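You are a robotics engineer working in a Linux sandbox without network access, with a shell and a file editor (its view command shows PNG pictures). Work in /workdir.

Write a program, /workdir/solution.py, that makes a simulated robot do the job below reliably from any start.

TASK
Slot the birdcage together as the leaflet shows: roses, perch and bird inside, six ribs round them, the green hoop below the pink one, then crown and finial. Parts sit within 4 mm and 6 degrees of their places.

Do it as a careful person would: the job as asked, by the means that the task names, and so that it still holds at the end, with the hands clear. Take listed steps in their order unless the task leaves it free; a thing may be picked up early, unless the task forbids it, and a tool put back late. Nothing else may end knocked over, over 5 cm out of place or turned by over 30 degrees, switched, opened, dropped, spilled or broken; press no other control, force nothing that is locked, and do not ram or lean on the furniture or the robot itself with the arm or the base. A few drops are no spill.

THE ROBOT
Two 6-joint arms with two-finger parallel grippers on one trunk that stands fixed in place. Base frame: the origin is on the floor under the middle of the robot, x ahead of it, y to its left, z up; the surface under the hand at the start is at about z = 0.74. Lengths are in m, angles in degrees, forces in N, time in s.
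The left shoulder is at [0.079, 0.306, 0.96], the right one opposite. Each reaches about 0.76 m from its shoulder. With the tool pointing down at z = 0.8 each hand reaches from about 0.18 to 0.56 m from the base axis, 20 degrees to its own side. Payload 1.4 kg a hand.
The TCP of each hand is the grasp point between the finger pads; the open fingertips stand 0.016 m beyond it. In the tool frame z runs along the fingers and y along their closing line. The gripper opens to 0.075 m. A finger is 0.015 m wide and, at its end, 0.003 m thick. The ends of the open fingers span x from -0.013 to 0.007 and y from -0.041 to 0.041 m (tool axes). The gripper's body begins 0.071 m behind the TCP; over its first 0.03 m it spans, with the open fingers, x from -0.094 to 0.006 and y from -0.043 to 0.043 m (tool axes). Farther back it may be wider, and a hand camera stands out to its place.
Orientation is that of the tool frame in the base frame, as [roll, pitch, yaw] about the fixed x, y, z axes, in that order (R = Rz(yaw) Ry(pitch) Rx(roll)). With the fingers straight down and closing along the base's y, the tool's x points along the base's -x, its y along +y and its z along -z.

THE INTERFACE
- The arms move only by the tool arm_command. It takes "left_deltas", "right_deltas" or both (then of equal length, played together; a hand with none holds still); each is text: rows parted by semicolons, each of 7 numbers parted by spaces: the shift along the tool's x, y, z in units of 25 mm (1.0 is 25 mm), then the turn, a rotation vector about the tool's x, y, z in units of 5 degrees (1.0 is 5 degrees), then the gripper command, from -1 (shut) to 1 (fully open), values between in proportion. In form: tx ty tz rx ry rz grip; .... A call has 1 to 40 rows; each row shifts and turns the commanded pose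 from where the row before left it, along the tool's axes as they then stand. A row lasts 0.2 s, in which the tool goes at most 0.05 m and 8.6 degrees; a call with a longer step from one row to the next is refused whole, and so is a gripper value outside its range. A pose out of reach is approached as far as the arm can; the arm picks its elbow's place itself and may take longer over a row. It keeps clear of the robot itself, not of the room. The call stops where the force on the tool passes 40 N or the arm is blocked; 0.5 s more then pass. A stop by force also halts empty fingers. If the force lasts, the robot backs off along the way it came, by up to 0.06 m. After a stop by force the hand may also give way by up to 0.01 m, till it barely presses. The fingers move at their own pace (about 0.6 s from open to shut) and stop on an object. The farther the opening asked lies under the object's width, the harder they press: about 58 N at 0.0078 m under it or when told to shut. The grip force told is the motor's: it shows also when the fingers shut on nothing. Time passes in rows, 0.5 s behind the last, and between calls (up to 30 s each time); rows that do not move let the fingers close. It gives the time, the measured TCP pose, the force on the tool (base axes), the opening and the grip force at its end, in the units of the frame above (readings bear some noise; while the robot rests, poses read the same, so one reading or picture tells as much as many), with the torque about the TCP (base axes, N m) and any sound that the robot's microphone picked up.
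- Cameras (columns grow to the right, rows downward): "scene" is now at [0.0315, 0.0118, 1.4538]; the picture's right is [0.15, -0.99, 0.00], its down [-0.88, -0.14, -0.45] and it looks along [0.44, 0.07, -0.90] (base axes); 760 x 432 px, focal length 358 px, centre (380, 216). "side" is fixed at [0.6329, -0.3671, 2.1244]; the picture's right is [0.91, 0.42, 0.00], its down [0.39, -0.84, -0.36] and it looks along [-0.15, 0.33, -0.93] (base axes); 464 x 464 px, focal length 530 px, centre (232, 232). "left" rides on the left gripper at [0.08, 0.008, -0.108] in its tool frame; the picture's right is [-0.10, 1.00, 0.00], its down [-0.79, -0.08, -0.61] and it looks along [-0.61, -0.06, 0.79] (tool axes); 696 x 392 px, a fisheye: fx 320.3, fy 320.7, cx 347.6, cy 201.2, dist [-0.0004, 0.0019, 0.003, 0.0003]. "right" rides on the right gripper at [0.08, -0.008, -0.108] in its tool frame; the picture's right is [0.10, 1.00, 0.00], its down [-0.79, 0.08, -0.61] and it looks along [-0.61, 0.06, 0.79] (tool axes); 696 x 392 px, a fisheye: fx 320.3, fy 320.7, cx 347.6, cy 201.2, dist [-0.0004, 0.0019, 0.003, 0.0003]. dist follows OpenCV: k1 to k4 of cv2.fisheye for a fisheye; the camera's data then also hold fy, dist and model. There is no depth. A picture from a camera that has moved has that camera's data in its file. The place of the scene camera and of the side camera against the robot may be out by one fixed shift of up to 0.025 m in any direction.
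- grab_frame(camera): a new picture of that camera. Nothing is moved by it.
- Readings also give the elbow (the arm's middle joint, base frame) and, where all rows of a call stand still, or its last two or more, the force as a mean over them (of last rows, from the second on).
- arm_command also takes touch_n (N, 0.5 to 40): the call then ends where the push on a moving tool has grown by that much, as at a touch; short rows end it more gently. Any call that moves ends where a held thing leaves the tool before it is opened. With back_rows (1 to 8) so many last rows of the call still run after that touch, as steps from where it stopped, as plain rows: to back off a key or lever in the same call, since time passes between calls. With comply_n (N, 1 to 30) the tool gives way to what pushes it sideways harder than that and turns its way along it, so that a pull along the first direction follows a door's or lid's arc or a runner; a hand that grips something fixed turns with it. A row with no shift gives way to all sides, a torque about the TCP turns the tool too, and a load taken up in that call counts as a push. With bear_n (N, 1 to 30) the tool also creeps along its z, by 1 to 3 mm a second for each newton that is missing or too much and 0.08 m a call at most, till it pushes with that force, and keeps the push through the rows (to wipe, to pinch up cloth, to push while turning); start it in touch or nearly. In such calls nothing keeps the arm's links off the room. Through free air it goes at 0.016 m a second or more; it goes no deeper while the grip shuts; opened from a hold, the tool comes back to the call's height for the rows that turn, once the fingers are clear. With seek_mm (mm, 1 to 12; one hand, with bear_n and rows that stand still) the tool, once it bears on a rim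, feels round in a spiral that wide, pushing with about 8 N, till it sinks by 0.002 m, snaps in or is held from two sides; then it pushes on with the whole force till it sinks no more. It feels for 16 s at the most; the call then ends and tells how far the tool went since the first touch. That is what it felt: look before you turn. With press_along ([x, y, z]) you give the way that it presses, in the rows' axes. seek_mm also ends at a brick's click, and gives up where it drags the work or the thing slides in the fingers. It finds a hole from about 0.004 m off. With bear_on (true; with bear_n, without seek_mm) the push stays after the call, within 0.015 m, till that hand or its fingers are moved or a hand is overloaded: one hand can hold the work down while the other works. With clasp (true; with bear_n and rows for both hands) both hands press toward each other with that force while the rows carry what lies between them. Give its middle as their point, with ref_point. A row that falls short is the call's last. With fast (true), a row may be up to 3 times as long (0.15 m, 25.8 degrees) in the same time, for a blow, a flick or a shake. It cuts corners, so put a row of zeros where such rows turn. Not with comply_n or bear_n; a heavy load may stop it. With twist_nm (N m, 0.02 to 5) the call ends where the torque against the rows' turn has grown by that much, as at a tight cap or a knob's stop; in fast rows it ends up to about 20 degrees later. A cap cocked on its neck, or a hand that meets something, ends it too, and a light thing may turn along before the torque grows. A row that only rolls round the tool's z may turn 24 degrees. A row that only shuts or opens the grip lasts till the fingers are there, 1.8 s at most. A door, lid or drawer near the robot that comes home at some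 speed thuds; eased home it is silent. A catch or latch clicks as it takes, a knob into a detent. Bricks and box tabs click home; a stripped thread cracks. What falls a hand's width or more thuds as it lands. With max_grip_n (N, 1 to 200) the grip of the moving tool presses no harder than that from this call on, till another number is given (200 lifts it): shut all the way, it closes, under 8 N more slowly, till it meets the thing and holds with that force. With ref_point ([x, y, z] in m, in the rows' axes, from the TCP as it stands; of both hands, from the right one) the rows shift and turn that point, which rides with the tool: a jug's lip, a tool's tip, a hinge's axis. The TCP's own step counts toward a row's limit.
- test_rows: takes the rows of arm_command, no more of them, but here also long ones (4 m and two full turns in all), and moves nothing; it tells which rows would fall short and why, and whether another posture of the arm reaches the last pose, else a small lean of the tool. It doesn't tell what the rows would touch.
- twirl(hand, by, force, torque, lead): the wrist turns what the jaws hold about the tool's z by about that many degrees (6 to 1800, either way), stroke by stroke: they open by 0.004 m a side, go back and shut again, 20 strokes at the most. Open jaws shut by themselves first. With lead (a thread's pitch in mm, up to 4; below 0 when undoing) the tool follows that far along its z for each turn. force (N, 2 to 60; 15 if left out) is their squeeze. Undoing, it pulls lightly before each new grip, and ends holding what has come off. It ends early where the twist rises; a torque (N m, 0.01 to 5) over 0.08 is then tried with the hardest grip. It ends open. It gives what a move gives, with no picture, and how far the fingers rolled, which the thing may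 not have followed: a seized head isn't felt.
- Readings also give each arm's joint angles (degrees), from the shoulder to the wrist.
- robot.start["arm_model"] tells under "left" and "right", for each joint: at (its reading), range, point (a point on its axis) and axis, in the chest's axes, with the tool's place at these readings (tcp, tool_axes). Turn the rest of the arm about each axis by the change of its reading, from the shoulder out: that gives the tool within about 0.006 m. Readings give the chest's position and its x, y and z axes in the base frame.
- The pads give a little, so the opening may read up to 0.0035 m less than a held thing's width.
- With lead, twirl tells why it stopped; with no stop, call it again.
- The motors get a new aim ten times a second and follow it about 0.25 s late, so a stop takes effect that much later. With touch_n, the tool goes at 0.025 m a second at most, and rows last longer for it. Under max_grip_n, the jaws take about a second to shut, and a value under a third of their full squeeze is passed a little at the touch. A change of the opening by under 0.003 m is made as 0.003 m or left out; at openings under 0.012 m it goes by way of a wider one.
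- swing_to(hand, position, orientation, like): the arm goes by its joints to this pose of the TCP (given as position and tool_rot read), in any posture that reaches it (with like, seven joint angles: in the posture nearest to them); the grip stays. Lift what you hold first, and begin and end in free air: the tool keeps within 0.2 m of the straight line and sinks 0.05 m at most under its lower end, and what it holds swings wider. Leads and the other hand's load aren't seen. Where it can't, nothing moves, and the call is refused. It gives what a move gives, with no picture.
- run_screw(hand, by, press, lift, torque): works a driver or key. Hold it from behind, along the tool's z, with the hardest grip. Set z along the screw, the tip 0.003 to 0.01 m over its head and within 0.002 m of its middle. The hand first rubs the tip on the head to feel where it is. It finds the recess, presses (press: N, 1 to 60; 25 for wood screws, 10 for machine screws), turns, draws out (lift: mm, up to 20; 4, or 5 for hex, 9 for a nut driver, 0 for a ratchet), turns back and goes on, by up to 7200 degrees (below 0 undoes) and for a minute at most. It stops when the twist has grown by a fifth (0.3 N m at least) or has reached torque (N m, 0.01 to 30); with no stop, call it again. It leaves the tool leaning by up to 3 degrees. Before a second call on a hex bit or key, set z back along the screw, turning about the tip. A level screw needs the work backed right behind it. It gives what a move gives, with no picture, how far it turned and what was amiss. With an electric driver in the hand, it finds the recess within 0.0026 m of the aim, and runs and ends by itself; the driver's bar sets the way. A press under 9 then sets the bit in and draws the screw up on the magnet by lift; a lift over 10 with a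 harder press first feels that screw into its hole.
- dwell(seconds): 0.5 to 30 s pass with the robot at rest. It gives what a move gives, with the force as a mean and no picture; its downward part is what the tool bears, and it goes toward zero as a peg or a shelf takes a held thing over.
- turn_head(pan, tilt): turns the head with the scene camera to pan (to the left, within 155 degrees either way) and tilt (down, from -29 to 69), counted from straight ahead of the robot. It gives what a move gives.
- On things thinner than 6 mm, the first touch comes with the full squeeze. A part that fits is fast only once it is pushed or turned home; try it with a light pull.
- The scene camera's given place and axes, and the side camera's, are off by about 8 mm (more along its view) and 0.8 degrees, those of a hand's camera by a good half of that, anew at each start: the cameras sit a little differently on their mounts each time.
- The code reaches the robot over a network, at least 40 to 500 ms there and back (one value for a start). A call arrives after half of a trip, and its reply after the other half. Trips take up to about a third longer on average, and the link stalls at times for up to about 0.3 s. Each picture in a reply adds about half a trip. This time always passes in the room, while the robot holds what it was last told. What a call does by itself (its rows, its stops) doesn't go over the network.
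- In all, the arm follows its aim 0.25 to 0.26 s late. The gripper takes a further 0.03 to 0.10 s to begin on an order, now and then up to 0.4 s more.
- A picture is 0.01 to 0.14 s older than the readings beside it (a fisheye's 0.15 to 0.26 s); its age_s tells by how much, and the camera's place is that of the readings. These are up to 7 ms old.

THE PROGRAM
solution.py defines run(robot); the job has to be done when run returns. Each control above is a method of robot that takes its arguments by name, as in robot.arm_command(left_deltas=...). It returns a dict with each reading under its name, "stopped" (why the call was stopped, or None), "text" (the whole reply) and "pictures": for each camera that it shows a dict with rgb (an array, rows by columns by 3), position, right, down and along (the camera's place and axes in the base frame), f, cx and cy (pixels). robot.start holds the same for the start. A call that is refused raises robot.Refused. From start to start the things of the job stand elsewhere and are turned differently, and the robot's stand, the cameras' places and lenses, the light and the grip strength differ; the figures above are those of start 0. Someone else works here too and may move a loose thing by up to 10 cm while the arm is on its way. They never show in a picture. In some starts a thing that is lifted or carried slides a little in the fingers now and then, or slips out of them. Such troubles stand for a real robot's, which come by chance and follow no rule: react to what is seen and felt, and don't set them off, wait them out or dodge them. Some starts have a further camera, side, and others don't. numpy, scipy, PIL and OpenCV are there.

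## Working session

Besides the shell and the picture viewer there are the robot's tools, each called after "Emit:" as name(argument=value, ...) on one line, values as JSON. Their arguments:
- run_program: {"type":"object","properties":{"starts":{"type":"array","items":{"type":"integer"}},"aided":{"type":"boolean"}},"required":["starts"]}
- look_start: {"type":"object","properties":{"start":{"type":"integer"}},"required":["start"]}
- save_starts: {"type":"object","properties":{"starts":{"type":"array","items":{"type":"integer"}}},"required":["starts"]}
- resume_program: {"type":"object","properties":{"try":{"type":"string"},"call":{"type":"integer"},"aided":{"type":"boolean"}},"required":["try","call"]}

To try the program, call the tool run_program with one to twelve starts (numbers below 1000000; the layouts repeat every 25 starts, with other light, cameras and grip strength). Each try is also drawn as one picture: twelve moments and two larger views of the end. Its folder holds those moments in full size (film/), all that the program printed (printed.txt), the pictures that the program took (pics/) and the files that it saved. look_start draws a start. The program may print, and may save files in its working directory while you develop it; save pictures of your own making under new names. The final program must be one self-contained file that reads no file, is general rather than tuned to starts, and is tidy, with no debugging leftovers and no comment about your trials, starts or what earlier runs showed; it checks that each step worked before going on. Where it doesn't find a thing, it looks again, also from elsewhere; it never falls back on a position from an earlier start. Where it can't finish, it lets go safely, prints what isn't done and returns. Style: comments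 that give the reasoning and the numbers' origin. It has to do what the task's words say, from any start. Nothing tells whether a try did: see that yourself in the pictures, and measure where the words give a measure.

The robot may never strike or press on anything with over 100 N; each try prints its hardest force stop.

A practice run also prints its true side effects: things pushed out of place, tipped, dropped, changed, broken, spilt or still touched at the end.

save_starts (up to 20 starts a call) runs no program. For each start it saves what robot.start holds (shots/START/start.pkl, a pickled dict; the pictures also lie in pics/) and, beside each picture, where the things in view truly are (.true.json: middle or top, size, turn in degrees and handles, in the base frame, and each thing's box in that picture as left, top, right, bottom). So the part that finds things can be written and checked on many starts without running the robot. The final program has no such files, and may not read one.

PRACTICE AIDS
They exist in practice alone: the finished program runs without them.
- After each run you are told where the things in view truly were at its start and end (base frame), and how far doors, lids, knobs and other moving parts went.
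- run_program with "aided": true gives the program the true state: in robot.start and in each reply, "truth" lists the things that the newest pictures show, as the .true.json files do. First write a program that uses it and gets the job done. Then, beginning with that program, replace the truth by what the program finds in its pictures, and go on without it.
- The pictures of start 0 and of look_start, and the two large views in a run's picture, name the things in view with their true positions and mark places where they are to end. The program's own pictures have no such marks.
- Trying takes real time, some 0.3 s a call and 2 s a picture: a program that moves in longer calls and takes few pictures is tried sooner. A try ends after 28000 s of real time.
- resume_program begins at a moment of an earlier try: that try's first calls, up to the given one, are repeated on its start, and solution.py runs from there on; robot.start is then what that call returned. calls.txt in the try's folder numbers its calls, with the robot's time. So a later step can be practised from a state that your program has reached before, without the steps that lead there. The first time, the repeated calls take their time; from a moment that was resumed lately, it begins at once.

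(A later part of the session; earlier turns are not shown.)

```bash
            height, off = part.T[2, 3] - place[2, 3], (carry(part.T, tip) - place[:3, 3]) * [1, 1, 0]
            lean = difference(kind, place, part.T)[1]
            if height < 1.3 and np.linalg.norm(off) < 3:
                break
            if pushes >= 5 or lean > 15:
                rig.shift(hand, Z * max(FREE[kind] - height, 1), pace=5)
                raise Trouble("the %s doesn't go into its place" % kind)
            aside = heading(140.0 * pushes) * 1.2 * (pushes >= 2)
            if height < entry - 3 and np.linalg.norm(off) < 3:
                # It is in, but not home.
                pushes += 1
                rig.move(hand, tool_for(-2.5), pace=2, touch_n=2 * TOUCH, pressing=True)
            elif entry + 0.5 < height < entry + 4.5 and lean < 4 and np.linalg.norm(off - aside) < 0.7 + 0.25 * corrections:
                pushes, corrections = pushes + 1, 0
                rig.shift(hand, -Z * (height + 2), pace=2, touch_n=TOUCH, pressing=True)
            else:
                corrections += 1
                if height < entry + 0.5:
                    rig.shift(hand, Z * (entry + 3 - height), pace=4)
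                goal = tool_for(entry + 2.5, aside)
                if joints_for(hand, rig.board @ goal)[1] < 0:
                    raise Trouble("the %s has turned too far in the fingers" % kind)
                if rig.move(hand, goal, pace=5 if height < entry + 20 else 10, touch_n=TOUCH) is None:
                    rig.settle(hand, goal, 0.6, carry(hold.P, tip), 2)
        else:
            raise Trouble("the %s doesn't come to stand over its place" % kind)
        self.let_go(stance.opening)
        self.verify(part, number, [self.look(camera) for camera in (hand, *watchers)])

    def verify(self, part, number, views):
        place, known = self.target(number), self.things(part)
        fit = fit_solid(part.solid, part.T, spread_of(2, 2), [view for view in views if view.located], known)
        apart, turned = difference(part.kind, place, fit.T)
        if fit.support < 0.3:
            part.T = None
            raise Trouble("the %s is not to be seen in its place" % part.kind)
        part.T = fit.T
        if apart > 3.5 or turned > 5:
            raise Trouble("the %s sits %.0f mm and %.0f degrees off its place" % (part.kind, apart, turned))
        part.place = number

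    # -- Deciding what to do next --------------------------------------------------------------

    def placings(self, number, *but):
        kind = PLACES[number][0]
        return either_hand(self.room(*but), kind, self.target(number), FREE[kind], GRASPS[kind])

    def fetch(self, number):
        kind = PLACES[number][0]
        if not any(p.kind == kind and p.place is None and p.T is not None for p in self.parts):
            self.search(kind)
        loose = [p for p in self.parts if p.kind == kind and p.place is None and p.T is not None]
        if not loose:
            raise Trouble("no %s is to be found" % kind)
        placings, plans, makeshifts = self.placings(number, *filter(self.in_cage, loose)), [], []
        # A part that isn't in the rack may be in the way of the others, so those come first; then the rack from its near end.
        loose.sort(key=lambda p: (bool(in_box(p.T[:3, 3], RACK)), np.hypot(*p.T[:2, 3])))
        for part in loose[:3 if kind == "rose" else 1]:
            part.T, room = levelled(kind, part.T), self.room(part)
            picks = either_hand(room, kind, part.T, PICK_LIFT, GRASPS[kind])
            makeshifts += [(part, room, picks)] if picks else []
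            direct = direct_pick(picks, placings)
            plans += [(*direct, part)] if direct else []
        for part, room, picks in makeshifts[:1] if min((plan[0] for plan in plans), default=99) > 9 else ():
            meeting = find_meeting(room, kind, picks, placings) if kind not in ("rose", "finial") else None
            relay = find_relay(room, kind, picks, placings, [part.T[:3, :3]]) if kind in ROUND or not meeting else None
            plans += [(way.cost + 2, way.hold, part) for way in (meeting, relay) if way] + [(99, picks[0], part)]
        if not plans:
            raise Trouble("neither hand can get at the %s" % kind)
        _, stance, part = min(plans, key=lambda plan: plan[0])
        self.pick(part, stance)

    def pass_on(self, number):
        hold, kind = self.hold, self.hold.part.kind
        room, held = self.room(hold.part), hold.stance()
        direct = stances(room, hold.hand, kind, self.target(number), FREE[kind], [held.grasp], 0.4)
        if direct:
            return self.insert(number, direct[0])
        placings = self.placings(number, hold.part)
        rests = [hold.rest] if kind in ROUND else [turn(rest) for rest in RESTS[kind]]
        relay = find_relay(room, kind, [held], placings, rests, 0.4) if kind in ROUND else None
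        meeting = None if relay else find_meeting(room, kind, [held], placings)
        if meeting:
            return self.hand_over(meeting)
        if relay:
            return self.set_down(relay.stance)
        raise Trouble("there is no way on with the %s" % kind)

    def regain(self):
        """After trouble: finds out whether the part is still in the hand."""
        if self.hold:
            try:
                self.check_grip()
            except Trouble:
                hand, self.hold.part.T, self.hold = self.hold.hand, None, None
                self.rig.set_jaws(hand, 20)

    def fill(self, number):
        """Works at one place till it is filled. Returns whether it is."""
        for _ in range(12):
            try:
                self.pass_on(number) if self.hold else self.fetch(number)
            except Trouble as trouble:
                print("Trying again, as", trouble)
                self.regain()
            if any(part.place == number for part in self.parts):
                return True
        return False

    def begin(self):
        self.spot(self.rig.first_views)
        self.search()


TOUCH = 10              # N; the force that the motors tell wanders by about 4
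PRESENT = 0.45          # the support of an outline that is there is 0.5 to 0.9, of one that isn't under 0.3
EOF
python - <<'EOF'
s=open('/workdir/src/a_geom.py').read()
s=s.replace("import collections\n","import collections\nimport contextlib\n")
open('/workdir/src/a_geom.py','w').write(s)
s=open('/workdir/src/g_room.py').read()
s=s.replace('''        self.tree = cKDTree(np.vstack([carry(T, solid.skin()) for solid, T in things]))
''','''        self.tree = cKDTree(np.vstack([np.zeros((0, 3))] + [carry(T, solid.skin()) for solid, T in things]))

    def arm_gaps(self, centres, radii):
        others, sizes = self.other_arm
        return ((cdist(centres.reshape(-1, 3), others) - sizes).min(1).reshape(centres.shape[:2]) - radii).min(1)
''')
a=s.index('        if self.other_arm is not None:'); b=s.index('    def roughly_clear')
s=s[:a]+'''        return gap if self.other_arm is None or not len(gap) else np.minimum(gap, self.arm_gaps(centres, radii))

'''+s[b:]
open('/workdir/src/g_room.py','w').write(s)
EOF
cat > tools/t27.py <<'EOF'
t0=__import__('time').time()
exec(open('/workdir/tools/env.py').read())
print('load',time.time()-t0,{k:len(g) for k,g in GRASPS.items()})
class R:
    def __init__(s,st): s.start=st
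def th(T): z=T[:3,2]; return '%d/%d'%(round(angle_between(z,-Z)),round(np.degrees(np.arctan2(z[1],z[0]))))
def gs(s): return '%s w%d @%s %s c%.1f'%(s.hand[0],s.grasp.width,carry(s.grasp.G,Z*7).round().astype(int).tolist(),th(s.tool) if s.tool is not None else '',s.cost)
class Dry(Job):
    def pick(s,part,st): print('   pick',gs(st),end=' '); s.hold=Hold(st.hand,part,inverse(st.grasp.G),st.grasp,st.grasp.width)
    def hand_over(s,m): print('-> meet %.1f'%m.cost,th(m.giver_tool),m.giver_tool[:3,3].round(),gs(m.taker),end=' '); r=s.hold.rest; s.hold=Hold(m.taker.hand,s.hold.part,inverse(m.taker.grasp.G),m.taker.grasp,m.taker.grasp.width); s.hold.rest=r
    def set_down(s,st): s.hold.part.T=st.tool@s.hold.P; print('-> down',s.hold.part.T[:3,3].round(),th(st.tool),end=' '); s.hold=None
    def insert(s,n,st): print('-> in',gs(st),end=''); s.hold.part.T=s.target(n); s.hold.part.place=n; s.hold=None
    def search(s,kind=None): raise Trouble('search')
    def regain(s): raise SystemExit
for s in map(int,sys.argv[1:]):
    J=Dry(R(start(s))); J.spot(J.rig.first_views); print('START',s,J.rig.board[:3,3].round(),[p.kind for p in J.lost()])
    for n,(kind,_) in enumerate(PLACES):
        t0=time.time(); print(kind[:6].ljust(6),end='')
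        try: J.fill(n)
        except SystemExit:
            p=J.hold.part if J.hold else [p for p in J.parts if p.kind==kind and p.place is None][0]; J.hold=None; p.T=PLACES[n][1]; p.place=n
        print(' %.0fs'%(time.time()-t0),flush=True)
EOF
export OMP_NUM_THREADS=1 OPENBLAS_NUM_THREADS=1; python tools/t27.py 1 > /tmp/a 2>&1 & python tools/t27.py 7 > /tmp/b 2>&1; wait; cat /tmp/a /tmp/b
```

```text
load 4.35826301574707 {'rose': 72, 'perch': 133, 'finial': 72, 'crown': 72, 'bird': 149, 'rib': 384, 'green hoop': 79, 'pink hoop': 75}
START 1 [480. -79. 746.] []
rose     pick r w27 @[-2, 0, 17] 20/60 c1.2 -> in r w27 @[-2, 0, 17] 20/45 c1.6 6s
rose     pick r w27 @[-1, 0, 18] 10/165 c1.2 -> in r w27 @[-1, 0, 18] 10/105 c1.7 5s
rose     pick r w27 @[1, 0, 18] 9/179 c1.8 -> down [-88. 116.   5.] 9/-61    pick r w27 @[0, 0, 18] 31/119 c1.9 -> in r w27 @[0, 0, 18] 30/-45 c1.7 34s
perch Trying again, as neither hand can get at the perch
 8s
bird     pick r w12 @[0, 5, -6] 17/-46 c2.6 -> meet 7.7 75/100 [-189.  160.   84.] l w3 @[-27, -3, 19] 58/-104 c3.0 -> in l w3 @[-27, -3, 19] 69/-38 c1.8 3s
rib      pick l w4 @[-1, 0, 70] 60/0 c1.0 Trying again, as there is no way on with the rib
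 1s
rib      pick l w4 @[-1, 0, 70] 60/0 c1.0 Trying again, as there is no way on with the rib
 1s
rib      pick r w4 @[-1, 0, 70] 60/0 c1.0 -> in r w4 @[-1, 0, 70] 60/90 c1.1 1s
rib      pick l w4 @[-3, 0, 95] 45/0 c1.1 -> in l w4 @[-3, 0, 95] 45/-90 c1.0 1s
rib      pick l w4 @[-3, 0, 95] 45/0 c1.1 -> in l w4 @[-3, 0, 95] 45/-30 c1.0 2s
rib      pick l w4 @[-3, 0, 95] 45/0 c1.0 Trying again, as there is no way on with the rib
 1s
green    pick r w14 @[-96, 0, 6] 45/0 c3.0 -> in r w14 @[-96, 0, 6] 45/0 c1.0 0s
pink h   pick r w14 @[-90, 0, 7] 30/0 c2.0 -> in r w14 @[-90, 0, 7] 30/0 c1.0 0s
crown    pick r w55 @[-3, 0, 12] 30/60 c3.2 -> in r w55 @[-3, 0, 12] 30/30 c1.2 1s
finial   pick l w16 @[-1, 0, 13] 50/-135 c1.6 -> in l w16 @[-1, 0, 13] 50/-45 c1.7 2s
load 4.014414548873901 {'rose': 72, 'perch': 133, 'finial': 72, 'crown': 72, 'bird': 149, 'rib': 384, 'green hoop': 79, 'pink hoop': 75}
START 7 [ 438. -131.  746.] []
rose     pick r w27 @[-2, 0, 17] 10/135 c1.2 -> in r w27 @[-2, 0, 17] 10/90 c1.5 8s
rose     pick r w27 @[-2, 0, 16] 30/75 c1.2 -> in r w27 @[-2, 0, 16] 30/45 c1.7 8s
rose     pick r w27 @[1, 0, 18] 9/-177 c1.6 -> down [-89. 116.   5.] 9/-57    pick r w27 @[0, 0, 18] 21/123 c1.8 -> in r w27 @[0, 0, 18] 40/-45 c1.6 30s
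perch    pick l w16 @[2, 0, 50] 41/-92 c3.9 -> in l w16 @[2, 0, 50] 50/15 c2.4 14s
bird     pick r w12 @[0, 5, -6] 23/71 c2.3 -> meet 7.1 75/40 [-94. 291. 124.] l w22 @[-4, 0, 18] 68/-86 c1.9 -> in l w22 @[-4, 0, 18] 30/-70 c1.6 3s
rib      pick l w4 @[-1, 0, 70] 60/0 c1.0 Trying again, as there is no way on with the rib
 1s
rib      pick l w4 @[-1, 0, 70] 60/0 c1.0 Trying again, as there is no way on with the rib
 1s
rib      pick r w4 @[-3, 0, 95] 45/0 c1.1 -> in r w4 @[-3, 0, 95] 45/90 c1.2 2s
rib      pick l w4 @[-3, 0, 95] 45/0 c1.1 -> in l w4 @[-3, 0, 95] 45/-90 c1.0 1s
rib      pick l w4 @[-3, 0, 95] 45/0 c1.1 -> in l w4 @[-3, 0, 95] 45/-30 c1.0 2s
rib      pick l w12 @[2, -10, 60] 60/-90 c3.0 -> meet 7.4 15/100 [-39. 291.  84.] r w4 @[-3, 0, 120] 73/26 c1.6 -> in r w4 @[-3, 0, 120] 45/30 c0.9 3s
green    pick r w14 @[-91, 0, 8] 16/-4 c1.7 Trying again, as there is no way on with the green hoop
 0s
pink h   pick r w14 @[-90, 0, 7] 30/0 c2.0 -> in r w14 @[-90, 0, 7] 30/0 c1.0 0s
crown    pick r w55 @[2, 0, 12] 20/-165 c2.6 -> in r w55 @[2, 0, 12] 20/90 c2.0 1s
finial   pick l w16 @[-1, 0, 13] 50/-135 c1.3 -> in l w16 @[-1, 0, 13] 50/-45 c1.7 2s
```

```bash
cd /workdir && ls -la . src tools runs | head -120 && wc -l src/*.py
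```

```text
.:
total 72
drwxr-xr-x 10 agent agent 4096 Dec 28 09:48 .
drwxr-xr-x 22 root  root  4096 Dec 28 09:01 ..
drwxr-xr-x  2 agent agent 4096 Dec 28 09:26 __pycache__
-rw-r--r--  1 agent agent 2015 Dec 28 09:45 dev.py
-rw-r--r--  1 agent agent 3921 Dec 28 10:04 exp.py
drwxr-xr-x  2 agent agent 4096 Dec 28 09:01 pics
-rw-r--r--  1 agent agent 1279 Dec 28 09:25 plan2.py
drwxr-xr-x 17 agent agent 4096 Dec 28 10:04 runs
drwxr-xr-x 27 agent agent 4096 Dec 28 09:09 shots
-rw-r--r--  1 agent agent  336 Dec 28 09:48 solution.py
drwxr-xr-x  2 agent agent 4096 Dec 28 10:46 src
drwxr-xr-x  3 agent agent 4096 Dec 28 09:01 start0
drwxr-xr-x  2 agent agent 4096 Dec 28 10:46 tools
drwxr-xr-x  2 agent agent 4096 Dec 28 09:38 v
-rw-r--r--  1 agent agent 3250 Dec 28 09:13 xl.py
-rw-r--r--  1 agent agent 1927 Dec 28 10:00 xp.py

runs:
total 68
drwxr-xr-x 17 agent agent 4096 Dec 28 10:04 .
drwxr-xr-x 10 agent agent 4096 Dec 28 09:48 ..
drwxr-xr-x  3 agent agent 4096 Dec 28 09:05 002_start1
drwxr-xr-x  4 agent agent 4096 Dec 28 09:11 004_start1
drwxr-xr-x  4 agent agent 4096 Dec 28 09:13 005_start9
drwxr-xr-x  4 agent agent 4096 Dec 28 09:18 006_start9
drwxr-xr-x  4 agent agent 4096 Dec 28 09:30 007_start29
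drwxr-xr-x  4 agent agent 4096 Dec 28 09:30 007_start4
drwxr-xr-x  4 agent agent 4096 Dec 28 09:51 008_start29
drwxr-xr-x  4 agent agent 4096 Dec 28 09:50 008_start4
drwxr-xr-x  4 agent agent 4096 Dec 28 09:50 008_start54
drwxr-xr-x  4 agent agent 4096 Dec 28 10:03 009_start29
drwxr-xr-x  4 agent agent 4096 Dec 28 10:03 009_start4
drwxr-xr-x  4 agent agent 4096 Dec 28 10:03 009_start54
drwxr-xr-x  4 agent agent 4096 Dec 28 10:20 010_start29
drwxr-xr-x  4 agent agent 4096 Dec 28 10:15 010_start4
drwxr-xr-x  4 agent agent 4096 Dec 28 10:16 010_start54

src:
total 132
drwxr-xr-x  2 agent agent  4096 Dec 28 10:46 .
drwxr-xr-x 10 agent agent  4096 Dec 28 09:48 ..
-rw-r--r--  1 agent agent  2769 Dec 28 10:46 a_geom.py
-rw-r--r--  1 agent agent  3367 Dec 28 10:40 b_view.py
-rw-r--r--  1 agent agent  3855 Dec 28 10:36 c_board.py
-rw-r--r--  1 agent agent  6923 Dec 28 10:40 d_arm.py
-rw-r--r--  1 agent agent  9238 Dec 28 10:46 e_shapes.py
-rw-r--r--  1 agent agent 14865 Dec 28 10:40 f_fit.py
-rw-r--r--  1 agent agent  7298 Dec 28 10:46 g_room.py
-rw-r--r--  1 agent agent  8500 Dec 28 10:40 h_rig.py
-rw-r--r--  1 agent agent  7952 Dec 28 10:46 i_grasps.py
-rw-r--r--  1 agent agent 10691 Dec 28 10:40 j_find.py
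-rw-r--r--  1 agent agent  9269 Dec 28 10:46 k_plan.py
-rw-r--r--  1 agent agent 22830 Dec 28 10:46 l_job.py

tools:
total 200
drwxr-xr-x  2 agent agent 4096 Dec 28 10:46 .
drwxr-xr-x 10 agent agent 4096 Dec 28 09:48 ..
-rw-r--r--  1 agent agent 1022 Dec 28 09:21 cam.py
-rw-r--r--  1 agent agent  504 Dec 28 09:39 col.py
-rw-r--r--  1 agent agent  861 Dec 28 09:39 col2.py
-rw-r--r--  1 agent agent  893 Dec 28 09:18 crop.py
-rw-r--r--  1 agent agent 2822 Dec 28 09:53 env.py
-rw-r--r--  1 agent agent 4709 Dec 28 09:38 fing.py
-rw-r--r--  1 agent agent  568 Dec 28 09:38 fing2.py
-rw-r--r--  1 agent agent 1229 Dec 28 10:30 fric.py
-rw-r--r--  1 agent agent 1251 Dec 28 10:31 fric2.py
-rw-r--r--  1 agent agent 3875 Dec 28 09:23 g0.py
-rw-r--r--  1 agent agent 1080 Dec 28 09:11 kin0.py
-rw-r--r--  1 agent agent 1532 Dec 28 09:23 meas.py
-rw-r--r--  1 agent agent  672 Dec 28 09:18 mont.py
-rw-r--r--  1 agent agent 9607 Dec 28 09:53 old_board.py
-rw-r--r--  1 agent agent 1386 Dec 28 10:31 play.py
-rw-r--r--  1 agent agent  544 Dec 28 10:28 sh.py
-rw-r--r--  1 agent agent  589 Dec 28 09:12 t1.py
-rw-r--r--  1 agent agent 1627 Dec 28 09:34 t10.py
-rw-r--r--  1 agent agent 1027 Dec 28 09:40 t11.py
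-rw-r--r--  1 agent agent 1316 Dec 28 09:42 t12.py
-rw-r--r--  1 agent agent  627 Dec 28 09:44 t13.py
-rw-r--r--  1 agent agent  597 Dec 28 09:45 t14.py
-rw-r--r--  1 agent agent  642 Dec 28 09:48 t15.py
-rw-r--r--  1 agent agent  402 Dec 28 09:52 t16.py
-rw-r--r--  1 agent agent 1779 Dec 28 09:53 t17.py
-rw-r--r--  1 agent agent 1605 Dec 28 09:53 t18.py
-rw-r--r--  1 agent agent  769 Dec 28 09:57 t19.py
-rw-r--r--  1 agent agent  711 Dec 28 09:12 t2.py
-rw-r--r--  1 agent agent  527 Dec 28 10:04 t20.py
-rw-r--r--  1 agent agent  643 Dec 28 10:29 t21.py
-rw-r--r--  1 agent agent  356 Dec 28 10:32 t22.py
-rw-r--r--  1 agent agent  958 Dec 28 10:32 t23.py
-rw-r--r--  1 agent agent  861 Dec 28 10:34 t24.py
-rw-r--r--  1 agent agent 1058 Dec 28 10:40 t25.py
-rw-r--r--  1 agent agent 1077 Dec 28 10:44 t26.py
-rw-r--r--  1 agent agent 1674 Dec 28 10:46 t27.py
-rw-r--r--  1 agent agent  429 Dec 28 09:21 t3.py
-rw-r--r--  1 agent agent  657 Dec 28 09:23 t4.py
-rw-r--r--  1 agent agent  358 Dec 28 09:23 t5.py
-rw-r--r--  1 agent agent  429 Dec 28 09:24 t6.py
-rw-r--r--  1 agent agent  669 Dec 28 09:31 t7.py
-rw-r--r--  1 agent agent 1151 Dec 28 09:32 t8.py
-rw-r--r--  1 agent agent  231 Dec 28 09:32 t9.py
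-rw-r--r--  1 agent agent  875 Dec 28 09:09 truth.py
-rw-r--r--  1 agent agent  231 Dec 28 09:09 up.py
    99 src/a_geom.py
    70 src/b_view.py
    82 src/c_board.py
   127 src/d_arm.py
   173 src/e_shapes.py
   256 src/f_fit.py
   131 src/g_room.py
   157 src/h_rig.py
   150 src/i_grasps.py
   175 src/j_find.py
   156 src/k_plan.py
   430 src/l_job.py
  2006 total
```

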